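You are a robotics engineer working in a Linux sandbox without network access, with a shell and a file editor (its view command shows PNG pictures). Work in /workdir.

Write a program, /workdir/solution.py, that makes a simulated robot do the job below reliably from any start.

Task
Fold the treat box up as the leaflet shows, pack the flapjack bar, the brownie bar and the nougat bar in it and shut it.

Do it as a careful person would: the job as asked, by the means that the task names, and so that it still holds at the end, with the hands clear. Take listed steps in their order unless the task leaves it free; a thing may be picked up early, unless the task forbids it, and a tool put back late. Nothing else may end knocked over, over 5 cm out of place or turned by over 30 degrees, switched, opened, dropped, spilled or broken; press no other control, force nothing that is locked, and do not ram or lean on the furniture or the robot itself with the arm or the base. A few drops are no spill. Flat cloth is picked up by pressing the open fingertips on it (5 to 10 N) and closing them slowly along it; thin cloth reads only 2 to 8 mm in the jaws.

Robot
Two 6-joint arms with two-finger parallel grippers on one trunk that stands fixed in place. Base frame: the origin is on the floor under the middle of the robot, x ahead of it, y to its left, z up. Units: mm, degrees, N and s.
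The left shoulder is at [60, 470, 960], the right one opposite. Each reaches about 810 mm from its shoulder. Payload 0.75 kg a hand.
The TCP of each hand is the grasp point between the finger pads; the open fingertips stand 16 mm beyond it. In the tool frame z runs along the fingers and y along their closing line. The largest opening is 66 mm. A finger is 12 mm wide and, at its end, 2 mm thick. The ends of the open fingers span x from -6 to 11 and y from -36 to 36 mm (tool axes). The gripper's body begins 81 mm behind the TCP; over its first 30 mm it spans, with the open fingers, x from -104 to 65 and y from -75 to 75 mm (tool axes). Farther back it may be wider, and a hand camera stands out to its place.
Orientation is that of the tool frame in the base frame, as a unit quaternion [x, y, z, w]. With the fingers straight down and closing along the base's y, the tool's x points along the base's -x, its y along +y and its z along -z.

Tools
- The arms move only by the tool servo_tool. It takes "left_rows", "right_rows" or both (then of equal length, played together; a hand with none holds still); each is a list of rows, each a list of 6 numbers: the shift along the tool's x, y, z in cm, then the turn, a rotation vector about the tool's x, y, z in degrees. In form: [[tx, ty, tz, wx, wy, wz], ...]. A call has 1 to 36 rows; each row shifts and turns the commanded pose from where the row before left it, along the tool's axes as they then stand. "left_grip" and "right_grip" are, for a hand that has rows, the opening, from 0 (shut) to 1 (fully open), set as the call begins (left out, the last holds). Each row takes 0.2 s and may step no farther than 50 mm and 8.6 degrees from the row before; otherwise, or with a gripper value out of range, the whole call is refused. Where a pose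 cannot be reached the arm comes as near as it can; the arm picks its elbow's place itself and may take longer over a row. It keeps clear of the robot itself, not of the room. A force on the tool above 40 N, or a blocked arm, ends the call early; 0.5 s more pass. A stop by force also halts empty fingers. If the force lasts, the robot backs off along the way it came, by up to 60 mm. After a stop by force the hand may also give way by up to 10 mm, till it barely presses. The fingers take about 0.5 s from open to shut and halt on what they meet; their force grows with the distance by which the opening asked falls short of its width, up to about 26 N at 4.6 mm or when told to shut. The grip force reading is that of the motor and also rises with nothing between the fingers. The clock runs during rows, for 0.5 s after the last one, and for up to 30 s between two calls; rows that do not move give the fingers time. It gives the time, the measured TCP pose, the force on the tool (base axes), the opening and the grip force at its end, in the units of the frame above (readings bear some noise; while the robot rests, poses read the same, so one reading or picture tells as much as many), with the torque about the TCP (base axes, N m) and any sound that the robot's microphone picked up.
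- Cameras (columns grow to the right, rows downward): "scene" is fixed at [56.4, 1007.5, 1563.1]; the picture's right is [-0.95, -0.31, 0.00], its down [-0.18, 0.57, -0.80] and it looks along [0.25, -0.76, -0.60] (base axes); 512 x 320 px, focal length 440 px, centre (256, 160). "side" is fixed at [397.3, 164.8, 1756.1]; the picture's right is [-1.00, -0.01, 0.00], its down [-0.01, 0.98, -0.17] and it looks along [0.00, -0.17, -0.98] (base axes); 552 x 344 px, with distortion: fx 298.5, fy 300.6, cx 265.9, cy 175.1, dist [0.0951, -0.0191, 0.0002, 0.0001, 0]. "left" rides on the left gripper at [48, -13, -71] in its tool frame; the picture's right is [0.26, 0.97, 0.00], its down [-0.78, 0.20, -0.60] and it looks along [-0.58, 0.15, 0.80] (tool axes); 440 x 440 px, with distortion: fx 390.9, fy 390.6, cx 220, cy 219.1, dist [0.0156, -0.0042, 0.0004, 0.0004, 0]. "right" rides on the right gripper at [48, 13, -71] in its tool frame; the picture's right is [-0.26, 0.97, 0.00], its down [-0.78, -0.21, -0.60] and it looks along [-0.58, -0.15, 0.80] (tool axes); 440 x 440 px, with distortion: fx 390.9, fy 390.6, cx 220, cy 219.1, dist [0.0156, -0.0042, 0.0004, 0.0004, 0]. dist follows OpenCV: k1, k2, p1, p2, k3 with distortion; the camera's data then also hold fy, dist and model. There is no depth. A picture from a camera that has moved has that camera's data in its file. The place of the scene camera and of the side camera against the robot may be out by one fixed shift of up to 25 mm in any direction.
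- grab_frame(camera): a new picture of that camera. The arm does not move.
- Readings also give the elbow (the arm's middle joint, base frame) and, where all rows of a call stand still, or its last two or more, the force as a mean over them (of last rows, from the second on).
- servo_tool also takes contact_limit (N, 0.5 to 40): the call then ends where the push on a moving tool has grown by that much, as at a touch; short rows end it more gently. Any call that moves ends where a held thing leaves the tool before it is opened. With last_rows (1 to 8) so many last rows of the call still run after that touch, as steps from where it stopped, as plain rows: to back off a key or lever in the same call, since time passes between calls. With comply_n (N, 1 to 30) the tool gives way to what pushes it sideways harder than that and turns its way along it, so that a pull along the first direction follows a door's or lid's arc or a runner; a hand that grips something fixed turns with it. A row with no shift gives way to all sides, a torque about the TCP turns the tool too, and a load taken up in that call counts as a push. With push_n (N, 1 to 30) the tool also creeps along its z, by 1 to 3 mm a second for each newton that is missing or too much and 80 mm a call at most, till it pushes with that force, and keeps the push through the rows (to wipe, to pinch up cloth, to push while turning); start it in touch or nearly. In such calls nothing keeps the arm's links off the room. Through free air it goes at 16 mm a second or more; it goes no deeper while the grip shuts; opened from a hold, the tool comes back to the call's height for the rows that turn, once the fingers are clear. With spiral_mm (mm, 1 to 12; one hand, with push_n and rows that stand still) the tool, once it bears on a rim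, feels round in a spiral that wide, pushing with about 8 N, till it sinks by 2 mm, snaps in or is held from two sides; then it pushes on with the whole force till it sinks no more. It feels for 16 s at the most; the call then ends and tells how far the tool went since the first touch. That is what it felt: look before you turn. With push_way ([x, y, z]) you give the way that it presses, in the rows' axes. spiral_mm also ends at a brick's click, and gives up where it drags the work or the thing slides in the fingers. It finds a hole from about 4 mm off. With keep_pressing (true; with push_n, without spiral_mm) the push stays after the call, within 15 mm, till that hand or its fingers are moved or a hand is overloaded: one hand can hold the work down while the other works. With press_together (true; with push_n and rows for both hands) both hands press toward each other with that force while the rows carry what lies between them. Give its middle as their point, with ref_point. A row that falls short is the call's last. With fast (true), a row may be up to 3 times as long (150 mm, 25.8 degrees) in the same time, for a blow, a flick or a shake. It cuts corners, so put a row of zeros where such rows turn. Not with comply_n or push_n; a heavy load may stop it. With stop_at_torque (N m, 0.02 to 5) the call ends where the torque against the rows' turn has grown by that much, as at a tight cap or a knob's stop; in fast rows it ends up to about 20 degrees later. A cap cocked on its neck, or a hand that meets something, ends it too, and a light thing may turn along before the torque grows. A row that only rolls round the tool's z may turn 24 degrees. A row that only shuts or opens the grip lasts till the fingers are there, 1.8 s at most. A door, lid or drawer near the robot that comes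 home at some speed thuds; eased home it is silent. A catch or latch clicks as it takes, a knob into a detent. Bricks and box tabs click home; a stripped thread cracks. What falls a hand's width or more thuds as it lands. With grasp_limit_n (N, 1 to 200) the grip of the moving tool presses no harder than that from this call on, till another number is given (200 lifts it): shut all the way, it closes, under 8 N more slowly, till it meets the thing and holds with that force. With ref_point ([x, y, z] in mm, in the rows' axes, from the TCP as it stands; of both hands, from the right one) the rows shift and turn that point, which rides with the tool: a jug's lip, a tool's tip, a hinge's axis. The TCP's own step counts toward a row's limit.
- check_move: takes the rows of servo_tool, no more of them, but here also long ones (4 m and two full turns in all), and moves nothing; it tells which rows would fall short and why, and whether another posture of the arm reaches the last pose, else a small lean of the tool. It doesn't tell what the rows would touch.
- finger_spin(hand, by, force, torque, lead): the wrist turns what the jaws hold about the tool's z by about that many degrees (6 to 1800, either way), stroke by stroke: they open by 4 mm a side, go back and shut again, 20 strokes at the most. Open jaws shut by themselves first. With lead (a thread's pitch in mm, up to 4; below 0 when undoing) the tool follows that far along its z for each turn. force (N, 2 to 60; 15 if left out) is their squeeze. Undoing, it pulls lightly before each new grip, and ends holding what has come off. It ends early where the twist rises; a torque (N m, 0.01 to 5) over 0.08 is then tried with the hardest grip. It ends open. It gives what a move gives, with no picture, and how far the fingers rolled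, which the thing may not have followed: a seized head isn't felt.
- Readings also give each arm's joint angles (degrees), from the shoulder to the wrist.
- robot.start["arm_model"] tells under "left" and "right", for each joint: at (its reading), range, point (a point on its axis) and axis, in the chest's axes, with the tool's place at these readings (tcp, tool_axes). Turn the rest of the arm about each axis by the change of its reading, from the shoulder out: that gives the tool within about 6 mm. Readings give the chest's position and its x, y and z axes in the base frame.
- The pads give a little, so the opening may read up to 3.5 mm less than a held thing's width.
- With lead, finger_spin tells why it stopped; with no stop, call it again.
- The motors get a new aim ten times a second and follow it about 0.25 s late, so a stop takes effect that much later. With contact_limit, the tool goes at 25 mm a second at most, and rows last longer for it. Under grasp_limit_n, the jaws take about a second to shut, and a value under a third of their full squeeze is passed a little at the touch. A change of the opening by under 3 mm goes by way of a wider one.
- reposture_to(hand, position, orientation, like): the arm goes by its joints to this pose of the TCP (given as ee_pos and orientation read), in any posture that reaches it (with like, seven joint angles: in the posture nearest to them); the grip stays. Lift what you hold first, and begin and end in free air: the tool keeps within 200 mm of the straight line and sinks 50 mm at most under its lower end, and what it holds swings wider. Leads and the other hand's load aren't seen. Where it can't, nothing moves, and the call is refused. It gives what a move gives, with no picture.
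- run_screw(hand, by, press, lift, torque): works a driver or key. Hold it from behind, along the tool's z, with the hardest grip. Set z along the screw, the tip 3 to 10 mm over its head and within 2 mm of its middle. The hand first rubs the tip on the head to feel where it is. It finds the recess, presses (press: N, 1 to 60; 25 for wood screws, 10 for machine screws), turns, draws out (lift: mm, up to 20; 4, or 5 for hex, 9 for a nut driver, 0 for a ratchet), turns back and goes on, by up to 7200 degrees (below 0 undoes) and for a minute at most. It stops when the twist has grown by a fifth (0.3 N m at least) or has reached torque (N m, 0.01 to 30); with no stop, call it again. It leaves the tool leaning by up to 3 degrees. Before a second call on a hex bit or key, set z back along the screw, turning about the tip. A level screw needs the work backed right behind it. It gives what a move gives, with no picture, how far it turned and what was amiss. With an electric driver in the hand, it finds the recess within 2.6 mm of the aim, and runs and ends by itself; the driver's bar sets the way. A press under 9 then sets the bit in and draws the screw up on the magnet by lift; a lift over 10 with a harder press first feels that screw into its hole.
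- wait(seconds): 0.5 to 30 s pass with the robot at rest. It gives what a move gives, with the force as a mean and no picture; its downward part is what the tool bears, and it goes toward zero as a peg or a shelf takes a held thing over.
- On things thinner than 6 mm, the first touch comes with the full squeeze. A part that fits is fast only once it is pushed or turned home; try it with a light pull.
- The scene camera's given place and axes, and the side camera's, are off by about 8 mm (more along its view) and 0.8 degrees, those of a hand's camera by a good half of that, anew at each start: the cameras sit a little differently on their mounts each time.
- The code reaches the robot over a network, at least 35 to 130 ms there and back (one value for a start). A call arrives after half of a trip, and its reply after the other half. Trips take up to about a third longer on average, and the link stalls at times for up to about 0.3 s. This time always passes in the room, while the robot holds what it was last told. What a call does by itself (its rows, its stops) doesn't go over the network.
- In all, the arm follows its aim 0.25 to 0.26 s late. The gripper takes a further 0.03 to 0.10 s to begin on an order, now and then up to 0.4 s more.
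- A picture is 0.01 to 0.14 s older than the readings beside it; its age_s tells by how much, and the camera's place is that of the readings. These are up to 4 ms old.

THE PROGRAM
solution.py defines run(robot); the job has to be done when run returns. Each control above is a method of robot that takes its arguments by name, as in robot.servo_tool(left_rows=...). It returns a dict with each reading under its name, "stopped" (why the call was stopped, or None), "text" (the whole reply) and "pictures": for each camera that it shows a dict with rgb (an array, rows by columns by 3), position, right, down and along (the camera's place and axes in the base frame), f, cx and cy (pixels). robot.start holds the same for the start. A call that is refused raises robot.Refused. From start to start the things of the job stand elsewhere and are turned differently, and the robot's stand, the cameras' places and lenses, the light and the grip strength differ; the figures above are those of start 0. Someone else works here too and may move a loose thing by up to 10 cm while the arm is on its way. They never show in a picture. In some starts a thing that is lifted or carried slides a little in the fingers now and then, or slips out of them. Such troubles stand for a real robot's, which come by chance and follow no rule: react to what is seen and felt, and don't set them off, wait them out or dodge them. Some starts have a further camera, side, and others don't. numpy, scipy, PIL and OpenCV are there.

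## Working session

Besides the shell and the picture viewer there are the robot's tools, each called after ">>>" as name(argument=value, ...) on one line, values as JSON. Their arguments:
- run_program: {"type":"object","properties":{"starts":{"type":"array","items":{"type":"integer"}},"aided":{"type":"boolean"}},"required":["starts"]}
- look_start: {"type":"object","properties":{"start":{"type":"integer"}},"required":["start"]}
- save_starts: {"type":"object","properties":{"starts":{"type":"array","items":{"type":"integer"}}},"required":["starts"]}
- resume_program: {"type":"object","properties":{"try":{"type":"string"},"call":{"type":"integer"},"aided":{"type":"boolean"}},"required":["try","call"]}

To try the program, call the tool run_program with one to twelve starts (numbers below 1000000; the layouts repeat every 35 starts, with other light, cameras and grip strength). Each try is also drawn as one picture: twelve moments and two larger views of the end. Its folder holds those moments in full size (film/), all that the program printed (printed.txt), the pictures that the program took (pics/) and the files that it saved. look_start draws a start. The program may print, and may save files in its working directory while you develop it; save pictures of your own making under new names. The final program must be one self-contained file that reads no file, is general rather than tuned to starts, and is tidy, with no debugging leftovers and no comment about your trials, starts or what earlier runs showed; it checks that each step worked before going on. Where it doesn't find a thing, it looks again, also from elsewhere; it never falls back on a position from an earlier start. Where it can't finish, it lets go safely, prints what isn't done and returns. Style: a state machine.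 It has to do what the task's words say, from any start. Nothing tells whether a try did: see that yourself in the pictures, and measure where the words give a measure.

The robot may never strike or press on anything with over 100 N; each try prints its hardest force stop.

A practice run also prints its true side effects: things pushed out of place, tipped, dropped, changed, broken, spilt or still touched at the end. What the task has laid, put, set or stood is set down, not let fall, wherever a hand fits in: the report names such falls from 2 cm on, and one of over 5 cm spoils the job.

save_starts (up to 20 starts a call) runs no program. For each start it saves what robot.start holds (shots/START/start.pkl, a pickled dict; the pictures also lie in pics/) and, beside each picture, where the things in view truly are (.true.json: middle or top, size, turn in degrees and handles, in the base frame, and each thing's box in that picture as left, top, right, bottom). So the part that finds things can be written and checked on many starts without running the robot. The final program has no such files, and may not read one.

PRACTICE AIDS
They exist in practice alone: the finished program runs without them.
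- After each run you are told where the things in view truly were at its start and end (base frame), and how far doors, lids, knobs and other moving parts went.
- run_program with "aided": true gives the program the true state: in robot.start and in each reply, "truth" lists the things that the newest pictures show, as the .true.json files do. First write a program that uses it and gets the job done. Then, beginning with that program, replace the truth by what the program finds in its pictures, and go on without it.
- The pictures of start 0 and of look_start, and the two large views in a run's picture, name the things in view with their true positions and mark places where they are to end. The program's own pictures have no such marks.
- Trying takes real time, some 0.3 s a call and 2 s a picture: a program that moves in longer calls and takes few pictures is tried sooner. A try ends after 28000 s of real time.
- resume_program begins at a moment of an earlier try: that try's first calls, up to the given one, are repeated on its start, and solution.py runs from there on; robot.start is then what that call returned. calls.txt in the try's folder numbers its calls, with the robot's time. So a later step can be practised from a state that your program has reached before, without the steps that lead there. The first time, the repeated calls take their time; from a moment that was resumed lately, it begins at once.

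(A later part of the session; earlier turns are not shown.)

>>> run_program(starts=[79,81,115,89,104,82,83,84,85,86,87,88], aided=true)

```text
start 79: the program ran to its end; ended at 1986 s after 951 calls; force stops 1, the hardest at 40 N; side effects: none; picture: runs/075_start79/film.png
truly, at the start (base frame, mm): treat box middle [406.0, 39.0, 741.0], turned 31.0 degrees; flapjack bar middle [317.0, -278.0, 750.0], turned 64.0 degrees; treat box inside top [405.0, 40.0, 743.0], turned 31.0 degrees; brownie bar middle [458.0, -238.0, 750.0], turned 166.0 degrees; nougat bar middle [658.0, -259.0, 749.0], turned 110.0 degrees; treat box left back ear middle [246.0, 71.0, 741.0], turned to 0.0 degrees (shut 90.0, open 0.0); treat box left side middle [302.0, -24.0, 741.0], turned to 0.0 degrees (shut 90.0, open 0.0); treat box back wall middle [349.0, 134.0, 741.0], turned to -0.0 degrees (shut 90.0, open 0.0); treat box inner wall middle [491.0, -103.0, 741.0], turned to -0.0 degrees (shut 90.0, open 0.0); treat box left front ear middle [361.0, -120.0, 741.0], turned to -0.0 degrees (shut 90.0, open 0.0); treat box left lid wing middle [198.0, 169.0, 741.0], turned to 0.0 degrees (shut 90.0, open 0.0); treat box wall top middle [477.0, -80.0, 741.0], turned to -0.0 degrees (shut 90.0, open 0.0); treat box lid middle [294.0, 224.0, 741.0], turned to -0.0 degrees (shut 90.0, open 0.0); treat box front wall middle [463.0, -56.0, 741.0], turned to -0.0 degrees (shut 90.0, open 0.0); treat box right back ear middle [452.0, 195.0, 741.0], turned to 0.0 degrees (shut 90.0, open 0.0); treat box right side middle [509.0, 101.0, 741.0], turned to 0.0 degrees (shut 90.0, open 0.0)
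truly, at the end (base frame, mm): treat box middle [407.0, 5.0, 741.0], turned 1.0 degrees; flapjack bar middle [349.0, 14.0, 753.0], turned 91.0 degrees; treat box inside top [407.0, 7.0, 743.0], turned 1.0 degrees; brownie bar middle [410.0, 9.0, 753.0], turned 91.0 degrees; nougat bar middle [465.0, 11.0, 752.0], turned 89.0 degrees; thumb screw middle [465.0, 465.0, 763.0], turned 90.0 degrees; thumb screw middle [525.0, 465.0, 763.0], turned 90.0 degrees; parts pad middle [465.0, 540.0, 750.0], turned -90.0 degrees; camera cover middle [493.0, 570.0, 755.0], turned -90.0 degrees; treat box right back ear middle [475.0, 90.0, 766.0], turned to 89.4 degrees (shut 90.0, open 0.0); treat box wall top middle [408.0, -78.0, 789.0], turned to 93.6 degrees (shut 90.0, open 0.0); treat box back wall middle [406.0, 93.0, 766.0], turned to 87.5 degrees (shut 90.0, open 0.0); treat box front wall middle [408.0, -82.0, 766.0], turned to 89.4 degrees (shut 90.0, open 0.0); treat box inner wall middle [408.0, -74.0, 765.0], turned to 85.6 degrees (shut 90.0, open 0.0); treat box lid flap middle [408.0, -70.0, 763.0], turned to 84.9 degrees (shut 90.0, open 0.0); treat box left back ear middle [336.0, 88.0, 766.0], turned to 89.4 degrees (shut 90.0, open 0.0)
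truly, parts that move: treat box left back ear turns from 90 (shut) to 0 (open) degrees: 0 at the start, -75.4 to 163.1 on the way, 89.4 at the end; treat box left side turns from 90 (shut) to 0 (open) degrees: 0 at the start, 0 to 161.9 on the way, 89.8 at the end; treat box back wall turns from 90 (shut) to 0 (open) degrees: -0 at the start, -0.2 to 90.7 on the way, 87.5 at the end; treat box inner wall turns from 90 (shut) to 0 (open) degrees: -0 at the start, -0.1 to 109.2 on the way, 85.6 at the end; treat box left front ear turns from 90 (shut) to 0 (open) degrees: -0 at the start, -75.4 to 143.5 on the way, 89.6 at the end; treat box left lid wing turns from 90 (shut) to 0 (open) degrees: 0 at the start, 0 to 162.3 on the way, 94.5 at the end; treat box wall top turns from 90 (shut) to 0 (open) degrees: -0 at the start, -0 to 97.9 on the way, 93.6 at the end; treat box lid turns from 90 (shut) to 0 (open) degrees: -0 at the start, -0.5 to 94.8 on the way, 94.8 at the end

start 81: the program ran to its end; ended at 1897 s after 914 calls; force stops 1, the hardest at 40 N; side effects: none; picture: runs/075_start81/film.png
truly, at the start (base frame, mm): treat box middle [295.0, 109.0, 742.0], turned 7.0 degrees; flapjack bar middle [484.0, -106.0, 750.0], turned -42.0 degrees; treat box inside top [295.0, 111.0, 743.0], turned 7.0 degrees; brownie bar middle [459.0, -222.0, 750.0], turned -167.0 degrees; nougat bar middle [335.0, -168.0, 749.0], turned 178.0 degrees; treat box inner wall middle [317.0, -54.0, 742.0], turned to 0.0 degrees (shut 90.0, open 0.0); treat box wall top middle [313.0, -28.0, 742.0], turned to 0.0 degrees (shut 90.0, open 0.0); treat box front wall middle [310.0, -1.0, 742.0], turned to 0.0 degrees (shut 90.0, open 0.0); treat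 box right front ear middle [429.0, 13.0, 742.0], turned to 0.0 degrees (shut 90.0, open 0.0); treat box back wall middle [281.0, 219.0, 742.0], turned to -0.1 degrees (shut 90.0, open 0.0); treat box right side middle [415.0, 125.0, 742.0], turned to -0.0 degrees (shut 90.0, open 0.0); treat box right back ear middle [400.0, 234.0, 742.0], turned to -0.0 degrees (shut 90.0, open 0.0); treat box left front ear middle [190.0, -18.0, 742.0], turned to 0.0 degrees (shut 90.0, open 0.0); treat box left side middle [176.0, 94.0, 742.0], turned to -0.0 degrees (shut 90.0, open 0.0); treat box left back ear middle [162.0, 203.0, 742.0], turned to -0.0 degrees (shut 90.0, open 0.0); treat box lid middle [267.0, 324.0, 741.0], turned to 0.1 degrees (shut 90.0, open 0.0)
truly, at the end (base frame, mm): treat box middle [410.0, 19.0, 741.0], turned 1.0 degrees; flapjack bar middle [354.0, 25.0, 753.0], turned -88.0 degrees; treat box inside top [410.0, 21.0, 743.0], turned 1.0 degrees; brownie bar middle [412.0, 24.0, 753.0], turned -89.0 degrees; nougat bar middle [469.0, 27.0, 752.0], turned 91.0 degrees; thumb screw middle [425.0, 515.0, 763.0], turned 90.0 degrees; thumb screw middle [365.0, 515.0, 763.0], turned 90.0 degrees; parts pad middle [365.0, 590.0, 750.0], turned -90.0 degrees; camera cover middle [393.0, 620.0, 755.0], turned -90.0 degrees; treat box right back ear middle [478.0, 104.0, 766.0], turned to 89.4 degrees (shut 90.0, open 0.0); box leaflet middle [672.0, 102.0, 873.0], turned -91.0 degrees; treat box back wall middle [408.0, 107.0, 766.0], turned to 87.5 degrees (shut 90.0, open 0.0); treat box wall top middle [412.0, -64.0, 789.0], turned to 94.4 degrees (shut 90.0, open 0.0); treat box right front ear middle [480.0, -63.0, 766.0], turned to 89.6 degrees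 (shut 90.0, open 0.0); treat box front wall middle [412.0, -68.0, 766.0], turned to 89.4 degrees (shut 90.0, open 0.0); face plate middle [290.0, 620.0, 761.0], turned -90.0 degrees
truly, parts that move: treat box inner wall turns from 90 (shut) to 0 (open) degrees: 0 at the start, -0.1 to 109.1 on the way, 84.7 at the end; treat box wall top turns from 90 (shut) to 0 (open) degrees: 0 at the start, 0 to 98.4 on the way, 94.4 at the end; treat box front wall turns from 90 (shut) to 0 (open) degrees: 0 at the start, -0.1 to 90.7 on the way, 89.4 at the end; treat box right front ear turns from 90 (shut) to 0 (open) degrees: 0 at the start, -25.9 to 149.6 on the way, 89.6 at the end; treat box back wall turns from 90 (shut) to 0 (open) degrees: -0.1 at the start, -0.3 to 90.5 on the way, 87.5 at the end; treat box right side turns from 90 (shut) to 0 (open) degrees: -0 at the start, -0 to 145.5 on the way, 89.7 at the end; treat box right back ear turns from 90 (shut) to 0 (open) degrees: -0 at the start, -25.9 to 152.7 on the way, 89.4 at the end; treat box left front ear turns from 90 (shut) to 0 (open) degrees: 0 at the start, -25 to 144.2 on the way, 89.6 at the end

start 115: the program ran to its end; ended at 2127 s after 1002 calls; force stops 0; side effects: none; picture: runs/075_start115/film.png
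truly, at the start (base frame, mm): treat box middle [430.0, 15.0, 741.0], turned -11.0 degrees; flapjack bar middle [433.0, -239.0, 750.0], turned -38.0 degrees; treat box inside top [431.0, 17.0, 743.0], turned -11.0 degrees; brownie bar middle [566.0, -161.0, 752.0], turned -169.0 degrees; nougat bar middle [668.0, -121.0, 749.0], turned -77.0 degrees; treat box left back ear middle [333.0, 146.0, 741.0], turned to 0.0 degrees (shut 90.0, open 0.0); treat box left side middle [312.0, 38.0, 741.0], turned to 0.0 degrees (shut 90.0, open 0.0); treat box inner wall middle [398.0, -147.0, 741.0], turned to -0.0 degrees (shut 90.0, open 0.0); treat box back wall middle [451.0, 124.0, 741.0], turned to -0.0 degrees (shut 90.0, open 0.0); treat box wall top middle [404.0, -121.0, 741.0], turned to -0.0 degrees (shut 90.0, open 0.0); treat box front wall middle [409.0, -94.0, 741.0], turned to -0.0 degrees (shut 90.0, open 0.0); treat box left lid wing middle [364.0, 252.0, 741.0], turned to 0.0 degrees (shut 90.0, open 0.0); treat box left front ear middle [290.0, -72.0, 741.0], turned to -0.0 degrees (shut 90.0, open 0.0); treat box lid middle [472.0, 227.0, 741.0], turned to 0.0 degrees (shut 90.0, open 0.0); treat box right front ear middle [527.0, -118.0, 741.0], turned to -0.0 degrees (shut 90.0, open 0.0); treat box right back ear middle [570.0, 100.0, 741.0], turned to 0.0 degrees (shut 90.0, open 0.0)
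truly, at the end (base frame, mm): treat box middle [403.0, 23.0, 741.0], turned 0.0 degrees; flapjack bar middle [345.0, 26.0, 753.0], turned -89.0 degrees; treat box inside top [403.0, 24.0, 743.0], turned 0.0 degrees; brownie bar middle [406.0, 31.0, 753.0], turned -90.0 degrees; nougat bar middle [464.0, 29.0, 752.0], turned -90.0 degrees; thumb screw middle [515.0, 515.0, 763.0], turned 90.0 degrees; thumb screw middle [575.0, 515.0, 763.0], turned 90.0 degrees; parts pad middle [515.0, 590.0, 750.0], turned -90.0 degrees; face plate middle [440.0, 620.0, 761.0], turned -90.0 degrees; camera cover middle [543.0, 620.0, 755.0], turned -90.0 degrees; treat box right back ear middle [473.0, 106.0, 766.0], turned to 89.4 degrees (shut 90.0, open 0.0); treat box back wall middle [403.0, 110.0, 766.0], turned to 87.5 degrees (shut 90.0, open 0.0); treat box wall top middle [403.0, -61.0, 789.0], turned to 93.3 degrees (shut 90.0, open 0.0); treat box left back ear middle [333.0, 106.0, 766.0], turned to 89.4 degrees (shut 90.0, open 0.0); treat box front wall middle [403.0, -64.0, 766.0], turned to 89.4 degrees (shut 90.0, open 0.0); treat box inner wall middle [403.0, -57.0, 766.0], turned to 85.8 degrees (shut 90.0, open 0.0)
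truly, parts that move: treat box left back ear turns from 90 (shut) to 0 (open) degrees: 0 at the start, -37.6 to 149.6 on the way, 89.4 at the end; treat box left side turns from 90 (shut) to 0 (open) degrees: 0 at the start, 0 to 148.6 on the way, 89.8 at the end; treat box inner wall turns from 90 (shut) to 0 (open) degrees: -0 at the start, -0.1 to 107.8 on the way, 85.8 at the end; treat box back wall turns from 90 (shut) to 0 (open) degrees: -0 at the start, -0.3 to 90.5 on the way, 87.5 at the end; treat box wall top turns from 90 (shut) to 0 (open) degrees: -0 at the start, -0 to 98 on the way, 93.3 at the end; treat box front wall turns from 90 (shut) to 0 (open) degrees: -0 at the start, -0.1 to 90.6 on the way, 89.4 at the end; treat box left lid wing turns from 90 (shut) to 0 (open) degrees: 0 at the start, 0 to 162.8 on the way, 94.7 at the end; treat box left front ear turns from 90 (shut) to 0 (open) degrees: -0 at the start, -37.6 to 149.4 on the way, 89.6 at the end

start 89: the program ran to its end; ended at 1713 s after 826 calls; force stops 0; side effects: none; picture: runs/075_start89/film.png
truly, at the start (base frame, mm): treat box middle [400.0, 18.0, 741.0], turned -18.0 degrees; flapjack bar middle [327.0, -229.0, 750.0], turned -131.0 degrees; treat box inside top [401.0, 20.0, 743.0], turned -18.0 degrees; brownie bar middle [451.0, -283.0, 750.0], turned 150.0 degrees; nougat bar middle [644.0, -171.0, 749.0], turned -62.0 degrees; treat box left side middle [286.0, 56.0, 741.0], turned to 0.0 degrees (shut 90.0, open 0.0); treat box inner wall middle [348.0, -138.0, 741.0], turned to 0.0 degrees (shut 90.0, open 0.0); treat box left front ear middle [250.0, -50.0, 741.0], turned to -0.0 degrees (shut 90.0, open 0.0); treat box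 left back ear middle [321.0, 161.0, 741.0], turned to 0.0 degrees (shut 90.0, open 0.0); treat box wall top middle [357.0, -113.0, 741.0], turned to -0.0 degrees (shut 90.0, open 0.0); treat box front wall middle [365.0, -87.0, 741.0], turned to -0.0 degrees (shut 90.0, open 0.0); treat box right front ear middle [479.0, -126.0, 741.0], turned to -0.0 degrees (shut 90.0, open 0.0); treat box back wall middle [435.0, 123.0, 741.0], turned to -0.0 degrees (shut 90.0, open 0.0); treat box left lid wing middle [364.0, 261.0, 741.0], turned to 0.0 degrees (shut 90.0, open 0.0); treat box right side middle [515.0, -20.0, 741.0], turned to 0.0 degrees (shut 90.0, open 0.0); treat box lid middle [468.0, 224.0, 741.0], turned to 0.0 degrees (shut 90.0, open 0.0)
truly, at the end (base frame, mm): treat box middle [404.0, 3.0, 741.0], turned 0.0 degrees; flapjack bar middle [346.0, 12.0, 753.0], turned -89.0 degrees; treat box inside top [404.0, 5.0, 743.0], turned 0.0 degrees; brownie bar middle [409.0, 9.0, 753.0], turned 90.0 degrees; nougat bar middle [464.0, 10.0, 752.0], turned -89.0 degrees; thumb screw middle [465.0, 465.0, 763.0], turned 90.0 degrees; thumb screw middle [525.0, 465.0, 763.0], turned 90.0 degrees; parts pad middle [465.0, 540.0, 750.0], turned -90.0 degrees; camera cover middle [493.0, 570.0, 755.0], turned -90.0 degrees; face plate middle [390.0, 570.0, 761.0], turned -90.0 degrees; treat box wall top middle [404.0, -80.0, 789.0], turned to 93.7 degrees (shut 90.0, open 0.0); treat box right back ear middle [474.0, 87.0, 766.0], turned to 89.4 degrees (shut 90.0, open 0.0); treat box front wall middle [404.0, -84.0, 766.0], turned to 89.4 degrees (shut 90.0, open 0.0); treat box back wall middle [404.0, 91.0, 766.0], turned to 87.5 degrees (shut 90.0, open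 0.0); treat box inner wall middle [404.0, -76.0, 765.0], turned to 85.5 degrees (shut 90.0, open 0.0); box leaflet middle [741.0, 119.0, 873.0], turned -96.0 degrees
truly, parts that move: treat box left side turns from 90 (shut) to 0 (open) degrees: 0 at the start, 0 to 145.7 on the way, 89.8 at the end; treat box inner wall turns from 90 (shut) to 0 (open) degrees: 0 at the start, -0.1 to 109.2 on the way, 85.5 at the end; treat box left front ear turns from 90 (shut) to 0 (open) degrees: -0 at the start, -26.5 to 147.1 on the way, 89.6 at the end; treat box left back ear turns from 90 (shut) to 0 (open) degrees: 0 at the start, -26.4 to 149.1 on the way, 89.4 at the end; treat box wall top turns from 90 (shut) to 0 (open) degrees: -0 at the start, -0 to 98 on the way, 93.7 at the end; treat box front wall turns from 90 (shut) to 0 (open) degrees: -0 at the start, -0.1 to 90.7 on the way, 89.4 at the end; treat box right front ear turns from 90 (shut) to 0 (open) degrees: -0 at the start, -26.3 to 149.9 on the way, 89.6 at the end; treat box back wall turns from 90 (shut) to 0 (open) degrees: -0 at the start, -1.4 to 90.5 on the way, 87.5 at the end

start 104: the program ran to its end; ended at 2328 s after 1153 calls; force stops 0; side effects: none; picture: runs/075_start104/film.png
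truly, at the start (base frame, mm): treat box middle [375.0, 82.0, 742.0], turned -22.0 degrees; flapjack bar middle [319.0, -158.0, 752.0], turned 19.0 degrees; treat box inside top [376.0, 83.0, 743.0], turned -22.0 degrees; brownie bar middle [635.0, -184.0, 750.0], turned 121.0 degrees; nougat bar middle [489.0, -184.0, 749.0], turned 20.0 degrees; treat box left side middle [263.0, 128.0, 742.0], turned to -0.0 degrees (shut 90.0, open 0.0); treat box back wall middle [417.0, 184.0, 742.0], turned to -0.0 degrees (shut 90.0, open 0.0); treat box left back ear middle [305.0, 229.0, 742.0], turned to 0.0 degrees (shut 90.0, open 0.0); treat box front wall middle [333.0, -21.0, 742.0], turned to -0.0 degrees (shut 90.0, open 0.0); treat box left front ear middle [221.0, 24.0, 742.0], turned to 0.0 degrees (shut 90.0, open 0.0); treat box wall top middle [322.0, -46.0, 742.0], turned to -0.0 degrees (shut 90.0, open 0.0); treat box right side middle [487.0, 36.0, 742.0], turned to -0.0 degrees (shut 90.0, open 0.0); treat box inner wall middle [312.0, -71.0, 741.0], turned to -0.0 degrees (shut 90.0, open 0.0); treat box right back ear middle [528.0, 138.0, 742.0], turned to 0.0 degrees (shut 90.0, open 0.0); treat box lid middle [457.0, 282.0, 741.0], turned to 0.0 degrees (shut 90.0, open 0.0); treat box right front ear middle [444.0, -68.0, 742.0], turned to 0.0 degrees (shut 90.0, open 0.0)
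truly, at the end (base frame, mm): treat box middle [411.0, 19.0, 741.0], turned 1.0 degrees; flapjack bar middle [353.0, 29.0, 753.0], turned -89.0 degrees; treat box inside top [411.0, 21.0, 743.0], turned 1.0 degrees; brownie bar middle [414.0, 24.0, 753.0], turned 91.0 degrees; nougat bar middle [472.0, 26.0, 752.0], turned -89.0 degrees; thumb screw middle [475.0, 515.0, 763.0], turned 90.0 degrees; thumb screw middle [415.0, 515.0, 763.0], turned 90.0 degrees; box leaflet middle [699.0, 183.0, 873.0], turned -88.0 degrees; parts pad middle [415.0, 590.0, 750.0], turned -90.0 degrees; camera cover middle [443.0, 620.0, 755.0], turned -90.0 degrees; treat box right back ear middle [480.0, 103.0, 766.0], turned to 89.4 degrees (shut 90.0, open 0.0); treat box back wall middle [410.0, 107.0, 766.0], turned to 87.5 degrees (shut 90.0, open 0.0); face plate middle [340.0, 620.0, 761.0], turned -90.0 degrees; treat box wall top middle [412.0, -64.0, 789.0], turned to 93.5 degrees (shut 90.0, open 0.0); treat box left back ear middle [341.0, 102.0, 766.0], turned to 89.4 degrees (shut 90.0, open 0.0); treat box front wall middle [412.0, -68.0, 766.0], turned to 89.4 degrees (shut 90.0, open 0.0)
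truly, parts that move: treat box left side turns from 90 (shut) to 0 (open) degrees: -0 at the start, -0 to 147.6 on the way, 89.8 at the end; treat box back wall turns from 90 (shut) to 0 (open) degrees: -0 at the start, -1.2 to 90.5 on the way, 87.5 at the end; treat box left back ear turns from 90 (shut) to 0 (open) degrees: 0 at the start, -31.2 to 147.7 on the way, 89.4 at the end; treat box front wall turns from 90 (shut) to 0 (open) degrees: -0 at the start, -0.1 to 90.7 on the way, 89.4 at the end; treat box left front ear turns from 90 (shut) to 0 (open) degrees: 0 at the start, -31.2 to 144.5 on the way, 89.6 at the end; treat box wall top turns from 90 (shut) to 0 (open) degrees: -0 at the start, -0.6 to 97.9 on the way, 93.5 at the end; treat box right side turns from 90 (shut) to 0 (open) degrees: -0 at the start, -0 to 145.8 on the way, 89.8 at the end; treat box inner wall turns from 90 (shut) to 0 (open) degrees: -0 at the start, -0.9 to 107.3 on the way, 85.6 at the end

start 82: the program ran to its end; ended at 1838 s after 925 calls; force stops 0; side effects: none; picture: runs/075_start82/film.png
truly, at the start (base frame, mm): treat box middle [475.0, 251.0, 742.0], turned -14.0 degrees; flapjack bar middle [356.0, -125.0, 750.0], turned 160.0 degrees; treat box inside top [475.0, 253.0, 743.0], turned -14.0 degrees; brownie bar middle [563.0, 14.0, 750.0], turned 25.0 degrees; nougat bar middle [498.0, -97.0, 749.0], turned 27.0 degrees; treat box inner wall middle [435.0, 91.0, 742.0], turned to 0.0 degrees (shut 90.0, open 0.0); treat box wall top middle [442.0, 117.0, 742.0], turned to -0.0 degrees (shut 90.0, open 0.0); treat box front wall middle [448.0, 144.0, 742.0], turned to -0.1 degrees (shut 90.0, open 0.0); treat box left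 side middle [358.0, 280.0, 742.0], turned to -0.0 degrees (shut 90.0, open 0.0); treat box left front ear middle [331.0, 171.0, 742.0], turned to -0.0 degrees (shut 90.0, open 0.0); treat box left back ear middle [385.0, 387.0, 742.0], turned to 0.0 degrees (shut 90.0, open 0.0); treat box back wall middle [502.0, 359.0, 742.0], turned to -0.0 degrees (shut 90.0, open 0.0); treat box right front ear middle [565.0, 113.0, 742.0], turned to -0.0 degrees (shut 90.0, open 0.0); treat box left lid wing middle [421.0, 491.0, 742.0], turned to 0.0 degrees (shut 90.0, open 0.0); treat box lid middle [527.0, 461.0, 741.0], turned to 0.0 degrees (shut 90.0, open 0.0); treat box right side middle [592.0, 222.0, 742.0], turned to -0.0 degrees (shut 90.0, open 0.0)
truly, at the end (base frame, mm): treat box middle [399.0, 30.0, 741.0], turned -1.0 degrees; flapjack bar middle [340.0, 39.0, 753.0], turned -91.0 degrees; treat box inside top [399.0, 32.0, 743.0], turned -1.0 degrees; brownie bar middle [401.0, 37.0, 753.0], turned 89.0 degrees; nougat bar middle [457.0, 31.0, 752.0], turned 89.0 degrees; box leaflet middle [765.0, 237.0, 873.0], turned -88.0 degrees; treat box right back ear middle [470.0, 113.0, 766.0], turned to 89.4 degrees (shut 90.0, open 0.0); treat box back wall middle [400.0, 118.0, 766.0], turned to 87.5 degrees (shut 90.0, open 0.0); thumb screw middle [465.0, 665.0, 763.0], turned 90.0 degrees; thumb screw middle [525.0, 665.0, 763.0], turned 90.0 degrees; treat box left back ear middle [331.0, 114.0, 766.0], turned to 89.4 degrees (shut 90.0, open 0.0); treat box wall top middle [398.0, -54.0, 789.0], turned to 93.3 degrees (shut 90.0, open 0.0); treat box right front ear middle [466.0, -54.0, 766.0], turned to 89.6 degrees (shut 90.0, open 0.0); treat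 box front wall middle [398.0, -57.0, 766.0], turned to 89.4 degrees (shut 90.0, open 0.0); treat box lid middle [399.0, 37.0, 786.0], turned to 94.7 degrees (shut 90.0, open 0.0)
truly, parts that move: treat box inner wall turns from 90 (shut) to 0 (open) degrees: 0 at the start, 0 to 107.1 on the way, 85.8 at the end; treat box wall top turns from 90 (shut) to 0 (open) degrees: -0 at the start, -0 to 98 on the way, 93.3 at the end; treat box front wall turns from 90 (shut) to 0 (open) degrees: -0.1 at the start, -0.1 to 90.9 on the way, 89.4 at the end; treat box left side turns from 90 (shut) to 0 (open) degrees: -0 at the start, -0 to 145.7 on the way, 89.8 at the end; treat box left front ear turns from 90 (shut) to 0 (open) degrees: -0 at the start, -27 to 141.9 on the way, 89.6 at the end; treat box left back ear turns from 90 (shut) to 0 (open) degrees: 0 at the start, -27 to 152.4 on the way, 89.4 at the end; treat box back wall turns from 90 (shut) to 0 (open) degrees: -0 at the start, -0.3 to 90.6 on the way, 87.5 at the end; treat box right front ear turns from 90 (shut) to 0 (open) degrees: -0 at the start, -25.8 to 152 on the way, 89.6 at the end

start 83: the program ran to its end; ended at 1912 s after 910 calls; force stops 0; side effects: none; picture: runs/075_start83/film.png
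truly, at the start (base frame, mm): treat box middle [409.0, 116.0, 741.0], turned 11.0 degrees; flapjack bar middle [328.0, -247.0, 750.0], turned -174.0 degrees; treat box inside top [409.0, 118.0, 743.0], turned 11.0 degrees; brownie bar middle [605.0, -205.0, 750.0], turned -111.0 degrees; nougat bar middle [360.0, -160.0, 749.0], turned 146.0 degrees; treat box left side middle [291.0, 93.0, 741.0], turned to 0.0 degrees (shut 90.0, open 0.0); treat box left back ear middle [270.0, 201.0, 741.0], turned to 0.0 degrees (shut 90.0, open 0.0); treat box left front ear middle [313.0, -18.0, 741.0], turned to -0.0 degrees (shut 90.0, open 0.0); treat box back wall middle [388.0, 225.0, 741.0], turned to -0.0 degrees (shut 90.0, open 0.0); treat box front wall middle [431.0, 8.0, 741.0], turned to -0.0 degrees (shut 90.0, open 0.0); treat box wall top middle [436.0, -19.0, 741.0], turned to -0.0 degrees (shut 90.0, open 0.0); treat box inner wall middle [442.0, -46.0, 741.0], turned to 0.0 degrees (shut 90.0, open 0.0); treat box right side middle [528.0, 140.0, 741.0], turned to 0.0 degrees (shut 90.0, open 0.0); treat box left lid wing middle [258.0, 310.0, 741.0], turned to 0.0 degrees (shut 90.0, open 0.0); treat box right back ear middle [506.0, 248.0, 741.0], turned to 0.0 degrees (shut 90.0, open 0.0); treat box lid middle [367.0, 328.0, 741.0], turned to 0.0 degrees (shut 90.0, open 0.0)
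truly, at the end (base frame, mm): treat box middle [402.0, 14.0, 741.0], turned 1.0 degrees; flapjack bar middle [343.0, 21.0, 753.0], turned -90.0 degrees; treat box inside top [402.0, 16.0, 743.0], turned 1.0 degrees; brownie bar middle [406.0, 18.0, 753.0], turned -89.0 degrees; nougat bar middle [462.0, 20.0, 752.0], turned 91.0 degrees; thumb screw middle [475.0, 515.0, 763.0], turned 90.0 degrees; thumb screw middle [415.0, 515.0, 763.0], turned 90.0 degrees; parts pad middle [415.0, 590.0, 750.0], turned -90.0 degrees; camera cover middle [443.0, 620.0, 755.0], turned -90.0 degrees; box leaflet middle [701.0, 129.0, 873.0], turned -88.0 degrees; treat box right back ear middle [471.0, 99.0, 766.0], turned to 89.4 degrees (shut 90.0, open 0.0); treat box wall top middle [404.0, -70.0, 789.0], turned to 94.2 degrees (shut 90.0, open 0.0); face plate middle [340.0, 620.0, 761.0], turned -90.0 degrees; treat box back wall middle [401.0, 102.0, 766.0], turned to 87.5 degrees (shut 90.0, open 0.0); treat box right front ear middle [471.0, -68.0, 766.0], turned to 89.6 degrees (shut 90.0, open 0.0); treat box front wall middle [404.0, -73.0, 766.0], turned to 89.4 degrees (shut 90.0, open 0.0)
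truly, parts that move: treat box left side turns from 90 (shut) to 0 (open) degrees: 0 at the start, 0 to 153 on the way, 89.7 at the end; treat box left back ear turns from 90 (shut) to 0 (open) degrees: 0 at the start, -43.4 to 150.7 on the way, 89.4 at the end; treat box left front ear turns from 90 (shut) to 0 (open) degrees: -0 at the start, -43.4 to 143.5 on the way, 89.6 at the end; treat box back wall turns from 90 (shut) to 0 (open) degrees: -0 at the start, -0.2 to 90.5 on the way, 87.5 at the end; treat box front wall turns from 90 (shut) to 0 (open) degrees: -0 at the start, -0.1 to 90.5 on the way, 89.4 at the end; treat box wall top turns from 90 (shut) to 0 (open) degrees: -0 at the start, -0 to 98.4 on the way, 94.2 at the end; treat box inner wall turns from 90 (shut) to 0 (open) degrees: 0 at the start, -0.1 to 110.2 on the way, 84.9 at the end; treat box right side turns from 90 (shut) to 0 (open) degrees: 0 at the start, 0 to 148.4 on the way, 89.8 at the end

start 84: the program ran to its end; ended at 2001 s after 1027 calls; force stops 0; side effects: none; picture: runs/075_start84/film.png
truly, at the start (base frame, mm): treat box middle [433.0, 76.0, 741.0], turned 14.0 degrees; flapjack bar middle [312.0, -230.0, 750.0], turned -88.0 degrees; treat box inside top [433.0, 77.0, 743.0], turned 14.0 degrees; brownie bar middle [421.0, -257.0, 750.0], turned 89.0 degrees; nougat bar middle [629.0, -224.0, 749.0], turned -50.0 degrees; treat box left side middle [316.0, 46.0, 741.0], turned to 0.0 degrees (shut 90.0, open 0.0); treat box left back ear middle [289.0, 153.0, 741.0], turned to 0.0 degrees (shut 90.0, open 0.0); treat box back wall middle [406.0, 183.0, 741.0], turned to -0.0 degrees (shut 90.0, open 0.0); treat box left front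 ear middle [344.0, -63.0, 741.0], turned to -0.0 degrees (shut 90.0, open 0.0); treat box front wall middle [461.0, -32.0, 741.0], turned to -0.0 degrees (shut 90.0, open 0.0); treat box left lid wing middle [272.0, 261.0, 741.0], turned to 0.0 degrees (shut 90.0, open 0.0); treat box lid middle [380.0, 285.0, 741.0], turned to 0.0 degrees (shut 90.0, open 0.0); treat box wall top middle [467.0, -58.0, 741.0], turned to -0.0 degrees (shut 90.0, open 0.0); treat box right side middle [550.0, 105.0, 741.0], turned to 0.0 degrees (shut 90.0, open 0.0); treat box right back ear middle [523.0, 212.0, 741.0], turned to 0.0 degrees (shut 90.0, open 0.0); treat box inner wall middle [474.0, -84.0, 741.0], turned to 0.0 degrees (shut 90.0, open 0.0)
truly, at the end (base frame, mm): treat box middle [415.0, 13.0, 741.0], turned 1.0 degrees; flapjack bar middle [357.0, 24.0, 753.0], turned -89.0 degrees; treat box inside top [415.0, 14.0, 743.0], turned 1.0 degrees; brownie bar middle [417.0, 21.0, 753.0], turned 91.0 degrees; nougat bar middle [473.0, 14.0, 752.0], turned 91.0 degrees; thumb screw middle [465.0, 465.0, 763.0], turned 90.0 degrees; thumb screw middle [525.0, 465.0, 763.0], turned 90.0 degrees; parts pad middle [465.0, 540.0, 750.0], turned -90.0 degrees; camera cover middle [493.0, 570.0, 755.0], turned -90.0 degrees; face plate middle [390.0, 570.0, 761.0], turned -90.0 degrees; treat box right back ear middle [484.0, 97.0, 766.0], turned to 89.4 degrees (shut 90.0, open 0.0); treat box back wall middle [414.0, 100.0, 766.0], turned to 87.5 degrees (shut 90.0, open 0.0); treat box wall top middle [416.0, -71.0, 789.0], turned to 93.7 degrees (shut 90.0, open 0.0); treat box right front ear middle [483.0, -70.0, 766.0], turned to 89.6 degrees (shut 90.0, open 0.0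); treat box front wall middle [416.0, -74.0, 766.0], turned to 89.4 degrees (shut 90.0, open 0.0); treat box left back ear middle [345.0, 95.0, 766.0], turned to 89.4 degrees (shut 90.0, open 0.0)
truly, parts that move: treat box left side turns from 90 (shut) to 0 (open) degrees: 0 at the start, 0 to 154.9 on the way, 89.7 at the end; treat box left back ear turns from 90 (shut) to 0 (open) degrees: 0 at the start, -59.5 to 147.7 on the way, 89.4 at the end; treat box back wall turns from 90 (shut) to 0 (open) degrees: -0 at the start, -0.4 to 90.5 on the way, 87.5 at the end; treat box left front ear turns from 90 (shut) to 0 (open) degrees: -0 at the start, -59.5 to 146.1 on the way, 89.6 at the end; treat box front wall turns from 90 (shut) to 0 (open) degrees: -0 at the start, -0.1 to 90.6 on the way, 89.4 at the end; treat box left lid wing turns from 90 (shut) to 0 (open) degrees: 0 at the start, 0 to 163.9 on the way, 92.7 at the end; treat box lid turns from 90 (shut) to 0 (open) degrees: 0 at the start, -0.6 to 94.7 on the way, 94.7 at the end; treat box wall top turns from 90 (shut) to 0 (open) degrees: -0 at the start, -0 to 98.1 on the way, 93.7 at the end

start 85: the program ran to its end; ended at 1961 s after 929 calls; force stops 0; side effects: none; picture: runs/075_start85/film.png
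truly, at the start (base frame, mm): treat box middle [357.0, 87.0, 741.0], turned 21.0 degrees; flapjack bar middle [355.0, -266.0, 750.0], turned -157.0 degrees; treat box inside top [356.0, 89.0, 743.0], turned 21.0 degrees; brownie bar middle [300.0, -151.0, 750.0], turned 106.0 degrees; nougat bar middle [497.0, -241.0, 749.0], turned -110.0 degrees; treat box front wall middle [397.0, -16.0, 741.0], turned to -0.0 degrees (shut 90.0, open 0.0); treat box left side middle [244.0, 44.0, 741.0], turned to 0.0 degrees (shut 90.0, open 0.0); treat box wall top middle [406.0, -42.0, 741.0], turned to -0.0 degrees (shut 90.0, open 0.0); treat box left front ear middle [285.0, -61.0, 741.0], turned to -0.0 degrees (shut 90.0, open 0.0); treat box back wall middle [317.0, 190.0, 741.0], turned to -0.0 degrees (shut 90.0, open 0.0); treat box inner wall middle [416.0, -67.0, 741.0], turned to -0.0 degrees (shut 90.0, open 0.0); treat box right side middle [470.0, 130.0, 741.0], turned to 0.0 degrees (shut 90.0, open 0.0); treat box left back ear middle [205.0, 147.0, 741.0], turned to 0.0 degrees (shut 90.0, open 0.0); treat box right front ear middle [510.0, 25.0, 741.0], turned to -0.0 degrees (shut 90.0, open 0.0); treat box right back ear middle [430.0, 233.0, 741.0], turned to 0.0 degrees (shut 90.0, open 0.0); treat box lid middle [280.0, 289.0, 741.0], turned to -0.0 degrees (shut 90.0, open 0.0)
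truly, at the end (base frame, mm): treat box middle [409.0, 26.0, 741.0], turned 0.0 degrees; flapjack bar middle [350.0, 36.0, 753.0], turned 90.0 degrees; treat box inside top [409.0, 28.0, 743.0], turned 0.0 degrees; brownie bar middle [412.0, 29.0, 753.0], turned 91.0 degrees; nougat bar middle [465.0, 25.0, 752.0], turned -90.0 degrees; thumb screw middle [475.0, 515.0, 763.0], turned 90.0 degrees; thumb screw middle [415.0, 515.0, 763.0], turned 90.0 degrees; parts pad middle [415.0, 590.0, 750.0], turned -90.0 degrees; camera cover middle [443.0, 620.0, 755.0], turned -90.0 degrees; treat box right back ear middle [478.0, 110.0, 766.0], turned to 89.4 degrees (shut 90.0, open 0.0); treat box back wall middle [408.0, 114.0, 766.0], turned to 87.5 degrees (shut 90.0, open 0.0); face plate middle [340.0, 620.0, 761.0], turned -90.0 degrees; treat box left back ear middle [339.0, 109.0, 766.0], turned to 89.4 degrees (shut 90.0, open 0.0); treat box wall top middle [410.0, -57.0, 789.0], turned to 93.7 degrees (shut 90.0, open 0.0); treat box right front ear middle [477.0, -57.0, 766.0], turned to 89.6 degrees (shut 90.0, open 0.0); treat box front wall middle [410.0, -61.0, 766.0], turned to 89.4 degrees (shut 90.0, open 0.0)
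truly, parts that move: treat box front wall turns from 90 (shut) to 0 (open) degrees: -0 at the start, -0.1 to 90.6 on the way, 89.4 at the end; treat box left side turns from 90 (shut) to 0 (open) degrees: 0 at the start, 0 to 146.6 on the way, 89.8 at the end; treat box wall top turns from 90 (shut) to 0 (open) degrees: -0 at the start, -0 to 98.6 on the way, 93.7 at the end; treat box left front ear turns from 90 (shut) to 0 (open) degrees: -0 at the start, -27.9 to 146.3 on the way, 89.6 at the end; treat box back wall turns from 90 (shut) to 0 (open) degrees: -0 at the start, -0.3 to 90.5 on the way, 87.5 at the end; treat box inner wall turns from 90 (shut) to 0 (open) degrees: -0 at the start, -0.1 to 108 on the way, 85.6 at the end; treat box right side turns from 90 (shut) to 0 (open) degrees: 0 at the start, 0 to 153 on the way, 89.8 at the end; treat box left back ear turns from 90 (shut) to 0 (open) degrees: 0 at the start, -27.9 to 149.1 on the way, 89.4 at the end

start 86: the program ran to its end; ended at 2085 s after 1043 calls; force stops 1, the hardest at 41 N; side effects: none; picture: runs/075_start86/film.png
truly, at the start (base frame, mm): treat box middle [397.0, 82.0, 741.0], turned 0.0 degrees; flapjack bar middle [308.0, -290.0, 750.0], turned -77.0 degrees; treat box inside top [397.0, 84.0, 743.0], turned 0.0 degrees; brownie bar middle [475.0, -217.0, 750.0], turned 81.0 degrees; nougat bar middle [589.0, -155.0, 749.0], turned -155.0 degrees; treat box inner wall middle [398.0, -83.0, 741.0], turned to 0.0 degrees (shut 90.0, open 0.0); treat box wall top middle [398.0, -56.0, 741.0], turned to -0.0 degrees (shut 90.0, open 0.0); treat box front wall middle [398.0, -29.0, 741.0], turned to -0.0 degrees (shut 90.0, open 0.0);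 treat box left front ear middle [277.0, -32.0, 741.0], turned to -0.0 degrees (shut 90.0, open 0.0); treat box left side middle [276.0, 81.0, 741.0], turned to 0.0 degrees (shut 90.0, open 0.0); treat box left back ear middle [275.0, 191.0, 741.0], turned to 0.0 degrees (shut 90.0, open 0.0); treat box back wall middle [396.0, 193.0, 741.0], turned to -0.0 degrees (shut 90.0, open 0.0); treat box right front ear middle [518.0, -30.0, 741.0], turned to -0.0 degrees (shut 90.0, open 0.0); treat box left lid wing middle [284.0, 300.0, 741.0], turned to 0.0 degrees (shut 90.0, open 0.0); treat box lid middle [395.0, 298.0, 741.0], turned to 0.0 degrees (shut 90.0, open 0.0); treat box right side middle [517.0, 83.0, 741.0], turned to 0.0 degrees (shut 90.0, open 0.0)
truly, at the end (base frame, mm): treat box middle [411.0, 8.0, 741.0], turned 0.0 degrees; flapjack bar middle [353.0, 17.0, 753.0], turned -90.0 degrees; treat box inside top [411.0, 10.0, 743.0], turned 0.0 degrees; brownie bar middle [415.0, 15.0, 753.0], turned 91.0 degrees; nougat bar middle [471.0, 12.0, 752.0], turned -90.0 degrees; thumb screw middle [465.0, 465.0, 763.0], turned 90.0 degrees; thumb screw middle [525.0, 465.0, 763.0], turned 90.0 degrees; parts pad middle [465.0, 540.0, 750.0], turned -90.0 degrees; camera cover middle [493.0, 570.0, 755.0], turned -90.0 degrees; face plate middle [390.0, 570.0, 761.0], turned -90.0 degrees; box leaflet middle [734.0, 150.0, 873.0], turned -84.0 degrees; treat box wall top middle [411.0, -76.0, 789.0], turned to 93.4 degrees (shut 90.0, open 0.0); treat box right back ear middle [480.0, 92.0, 766.0], turned to 89.4 degrees (shut 90.0, open 0.0); treat box back wall middle [411.0, 96.0, 766.0], turned to 87.6 degrees (shut 90.0, open 0.0); treat box right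 front ear middle [478.0, -75.0, 766.0], turned to 89.6 degrees (shut 90.0, open 0.0); treat box front wall middle [411.0, -79.0, 766.0], turned to 89.4 degrees (shut 90.0, open 0.0)
truly, parts that move: treat box inner wall turns from 90 (shut) to 0 (open) degrees: 0 at the start, -0.2 to 107.6 on the way, 85.8 at the end; treat box wall top turns from 90 (shut) to 0 (open) degrees: -0 at the start, -0 to 98.4 on the way, 93.4 at the end; treat box front wall turns from 90 (shut) to 0 (open) degrees: -0 at the start, -0.1 to 90.8 on the way, 89.4 at the end; treat box left front ear turns from 90 (shut) to 0 (open) degrees: -0 at the start, -21.9 to 147 on the way, 89.6 at the end; treat box left side turns from 90 (shut) to 0 (open) degrees: 0 at the start, 0 to 143.9 on the way, 89.7 at the end; treat box left back ear turns from 90 (shut) to 0 (open) degrees: 0 at the start, -21.8 to 152.2 on the way, 89.4 at the end; treat box back wall turns from 90 (shut) to 0 (open) degrees: -0 at the start, -0.3 to 90.5 on the way, 87.6 at the end; treat box right front ear turns from 90 (shut) to 0 (open) degrees: -0 at the start, -27.7 to 152.7 on the way, 89.6 at the end

start 87: the program ran to its end; ended at 2103 s after 1009 calls; force stops 2, the hardest at 40 N; side effects: none; picture: runs/075_start87/film.png
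truly, at the start (base frame, mm): treat box middle [335.0, 99.0, 742.0], turned 5.0 degrees; flapjack bar middle [346.0, -195.0, 750.0], turned -80.0 degrees; treat box inside top [335.0, 101.0, 743.0], turned 5.0 degrees; brownie bar middle [639.0, -292.0, 750.0], turned 86.0 degrees; nougat bar middle [434.0, -169.0, 749.0], turned 77.0 degrees; treat box front wall middle [344.0, -12.0, 742.0], turned to 0.1 degrees (shut 90.0, open 0.0); treat box right side middle [455.0, 109.0, 742.0], turned to -0.0 degrees (shut 90.0, open 0.0); treat box back wall middle [325.0, 209.0, 742.0], turned to 0.5 degrees (shut 90.0, open 0.0); treat box left side middle [215.0, 89.0, 742.0], turned to 0.0 degrees (shut 90.0, open 0.0); treat box wall top middle [346.0, -39.0, 742.0], turned to 0.0 degrees (shut 90.0, open 0.0); treat box inner wall middle [349.0, -66.0, 742.0], turned to 0.0 degrees (shut 90.0, open 0.0); treat box right front ear middle [464.0, -3.0, 742.0], turned to 0.1 degrees (shut 90.0, open 0.0); treat box left front ear middle [224.0, -23.0, 742.0], turned to 0.2 degrees (shut 90.0, open 0.0); treat box right back ear middle [445.0, 219.0, 742.0], turned to 0.0 degrees (shut 90.0, open 0.0); treat box left back ear middle [205.0, 198.0, 742.0], turned to 0.0 degrees (shut 90.0, open 0.0); treat box lid middle [316.0, 314.0, 744.0], turned to 0.9 degrees (shut 90.0, open 0.0)
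truly, at the end (base frame, mm): treat box middle [388.0, 15.0, 741.0], turned 1.0 degrees; flapjack bar middle [332.0, 19.0, 753.0], turned -90.0 degrees; treat box inside top [388.0, 16.0, 743.0], turned 1.0 degrees; brownie bar middle [391.0, 23.0, 753.0], turned 90.0 degrees; nougat bar middle [449.0, 16.0, 752.0], turned -90.0 degrees; thumb screw middle [475.0, 465.0, 763.0], turned 90.0 degrees; thumb screw middle [415.0, 465.0, 763.0], turned 90.0 degrees; parts pad middle [415.0, 540.0, 750.0], turned -90.0 degrees; camera cover middle [443.0, 570.0, 755.0], turned -90.0 degrees; face plate middle [340.0, 570.0, 761.0], turned -90.0 degrees; treat box right back ear middle [457.0, 99.0, 766.0], turned to 89.4 degrees (shut 90.0, open 0.0); treat box back wall middle [387.0, 102.0, 766.0], turned to 87.5 degrees (shut 90.0, open 0.0); treat box wall top middle [389.0, -69.0, 789.0], turned to 93.4 degrees (shut 90.0, open 0.0); treat box right front ear middle [457.0, -68.0, 766.0], turned to 89.6 degrees (shut 90.0, open 0.0); treat box front wall middle [389.0, -72.0, 766.0], turned to 89.4 degrees (shut 90.0, open 0.0); treat box inner wall middle [389.0, -65.0, 766.0], turned to 85.8 degrees (shut 90.0, open 0.0)
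truly, parts that move: treat box front wall turns from 90 (shut) to 0 (open) degrees: 0.1 at the start, -0.1 to 90.6 on the way, 89.4 at the end; treat box right side turns from 90 (shut) to 0 (open) degrees: -0 at the start, -0 to 146.7 on the way, 89.7 at the end; treat box back wall turns from 90 (shut) to 0 (open) degrees: 0.5 at the start, -0.3 to 90.5 on the way, 87.5 at the end; treat box left side turns from 90 (shut) to 0 (open) degrees: 0 at the start, 0 to 145 on the way, 89.7 at the end; treat box wall top turns from 90 (shut) to 0 (open) degrees: 0 at the start, 0 to 97.9 on the way, 93.4 at the end; treat box inner wall turns from 90 (shut) to 0 (open) degrees: 0 at the start, -0.1 to 107.2 on the way, 85.8 at the end; treat box right front ear turns from 90 (shut) to 0 (open) degrees: 0.1 at the start, -27.9 to 151.1 on the way, 89.6 at the end; treat box left front ear turns from 90 (shut) to 0 (open) degrees: 0.2 at the start, -24.7 to 144.2 on the way, 89.6 at the end

start 88: the program ran to its end; ended at 1889 s after 956 calls; force stops 0; side effects: none; picture: runs/075_start88/film.png
truly, at the start (base frame, mm): treat box middle [386.0, 141.0, 741.0], turned 7.0 degrees; flapjack bar middle [341.0, -172.0, 750.0], turned -80.0 degrees; treat box inside top [386.0, 143.0, 743.0], turned 7.0 degrees; brownie bar middle [421.0, -136.0, 750.0], turned 88.0 degrees; nougat bar middle [553.0, -154.0, 749.0], turned -87.0 degrees; treat box inner wall middle [406.0, -23.0, 741.0], turned to -0.0 degrees (shut 90.0, open 0.0); treat box wall top middle [403.0, 4.0, 741.0], turned to -0.0 degrees (shut 90.0, open 0.0); treat box left side middle [266.0, 126.0, 741.0], turned to 0.0 degrees (shut 90.0, open 0.0); treat box front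 wall middle [399.0, 31.0, 741.0], turned to -0.0 degrees (shut 90.0, open 0.0); treat box left front ear middle [280.0, 15.0, 741.0], turned to -0.0 degrees (shut 90.0, open 0.0); treat box back wall middle [372.0, 251.0, 741.0], turned to -0.0 degrees (shut 90.0, open 0.0); treat box left back ear middle [253.0, 236.0, 741.0], turned to 0.0 degrees (shut 90.0, open 0.0); treat box right side middle [506.0, 156.0, 741.0], turned to 0.0 degrees (shut 90.0, open 0.0); treat box right front ear middle [519.0, 44.0, 741.0], turned to -0.0 degrees (shut 90.0, open 0.0); treat box right back ear middle [492.0, 265.0, 741.0], turned to 0.0 degrees (shut 90.0, open 0.0); treat box lid middle [360.0, 356.0, 741.0], turned to 0.0 degrees (shut 90.0, open 0.0)
truly, at the end (base frame, mm): treat box middle [409.0, 11.0, 741.0], turned 4.0 degrees; flapjack bar middle [351.0, 14.0, 753.0], turned -85.0 degrees; treat box inside top [409.0, 12.0, 743.0], turned 4.0 degrees; brownie bar middle [415.0, 22.0, 753.0], turned -87.0 degrees; nougat bar middle [468.0, 14.0, 752.0], turned -88.0 degrees; thumb screw middle [465.0, 565.0, 763.0], turned 90.0 degrees; thumb screw middle [525.0, 565.0, 763.0], turned 90.0 degrees; treat box right back ear middle [473.0, 98.0, 766.0], turned to 89.4 degrees (shut 90.0, open 0.0); parts pad middle [465.0, 640.0, 750.0], turned -90.0 degrees; treat box wall top middle [414.0, -73.0, 789.0], turned to 93.6 degrees (shut 90.0, open 0.0); treat box back wall middle [403.0, 98.0, 766.0], turned to 87.5 degrees (shut 90.0, open 0.0); box leaflet middle [775.0, 173.0, 873.0], turned -92.0 degrees; camera cover middle [493.0, 670.0, 755.0], turned -90.0 degrees; treat box front wall middle [415.0, -76.0, 766.0], turned to 89.4 degrees (shut 90.0,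 open 0.0); face plate middle [390.0, 670.0, 761.0], turned -90.0 degrees; treat box inner wall middle [414.0, -69.0, 765.0], turned to 85.5 degrees (shut 90.0, open 0.0)
truly, parts that move: treat box inner wall turns from 90 (shut) to 0 (open) degrees: -0 at the start, -0.1 to 108.4 on the way, 85.5 at the end; treat box wall top turns from 90 (shut) to 0 (open) degrees: -0 at the start, -0 to 97.5 on the way, 93.6 at the end; treat box left side turns from 90 (shut) to 0 (open) degrees: 0 at the start, 0 to 150.4 on the way, 89.8 at the end; treat box front wall turns from 90 (shut) to 0 (open) degrees: -0 at the start, -0.1 to 90.7 on the way, 89.4 at the end; treat box left front ear turns from 90 (shut) to 0 (open) degrees: -0 at the start, -43.8 to 142 on the way, 89.6 at the end; treat box back wall turns from 90 (shut) to 0 (open) degrees: -0 at the start, -0.3 to 90.5 on the way, 87.5 at the end; treat box left back ear turns from 90 (shut) to 0 (open) degrees: 0 at the start, -43.8 to 150.4 on the way, 89.4 at the end; treat box right side turns from 90 (shut) to 0 (open) degrees: 0 at the start, 0 to 144.5 on the way, 89.8 at the end
```

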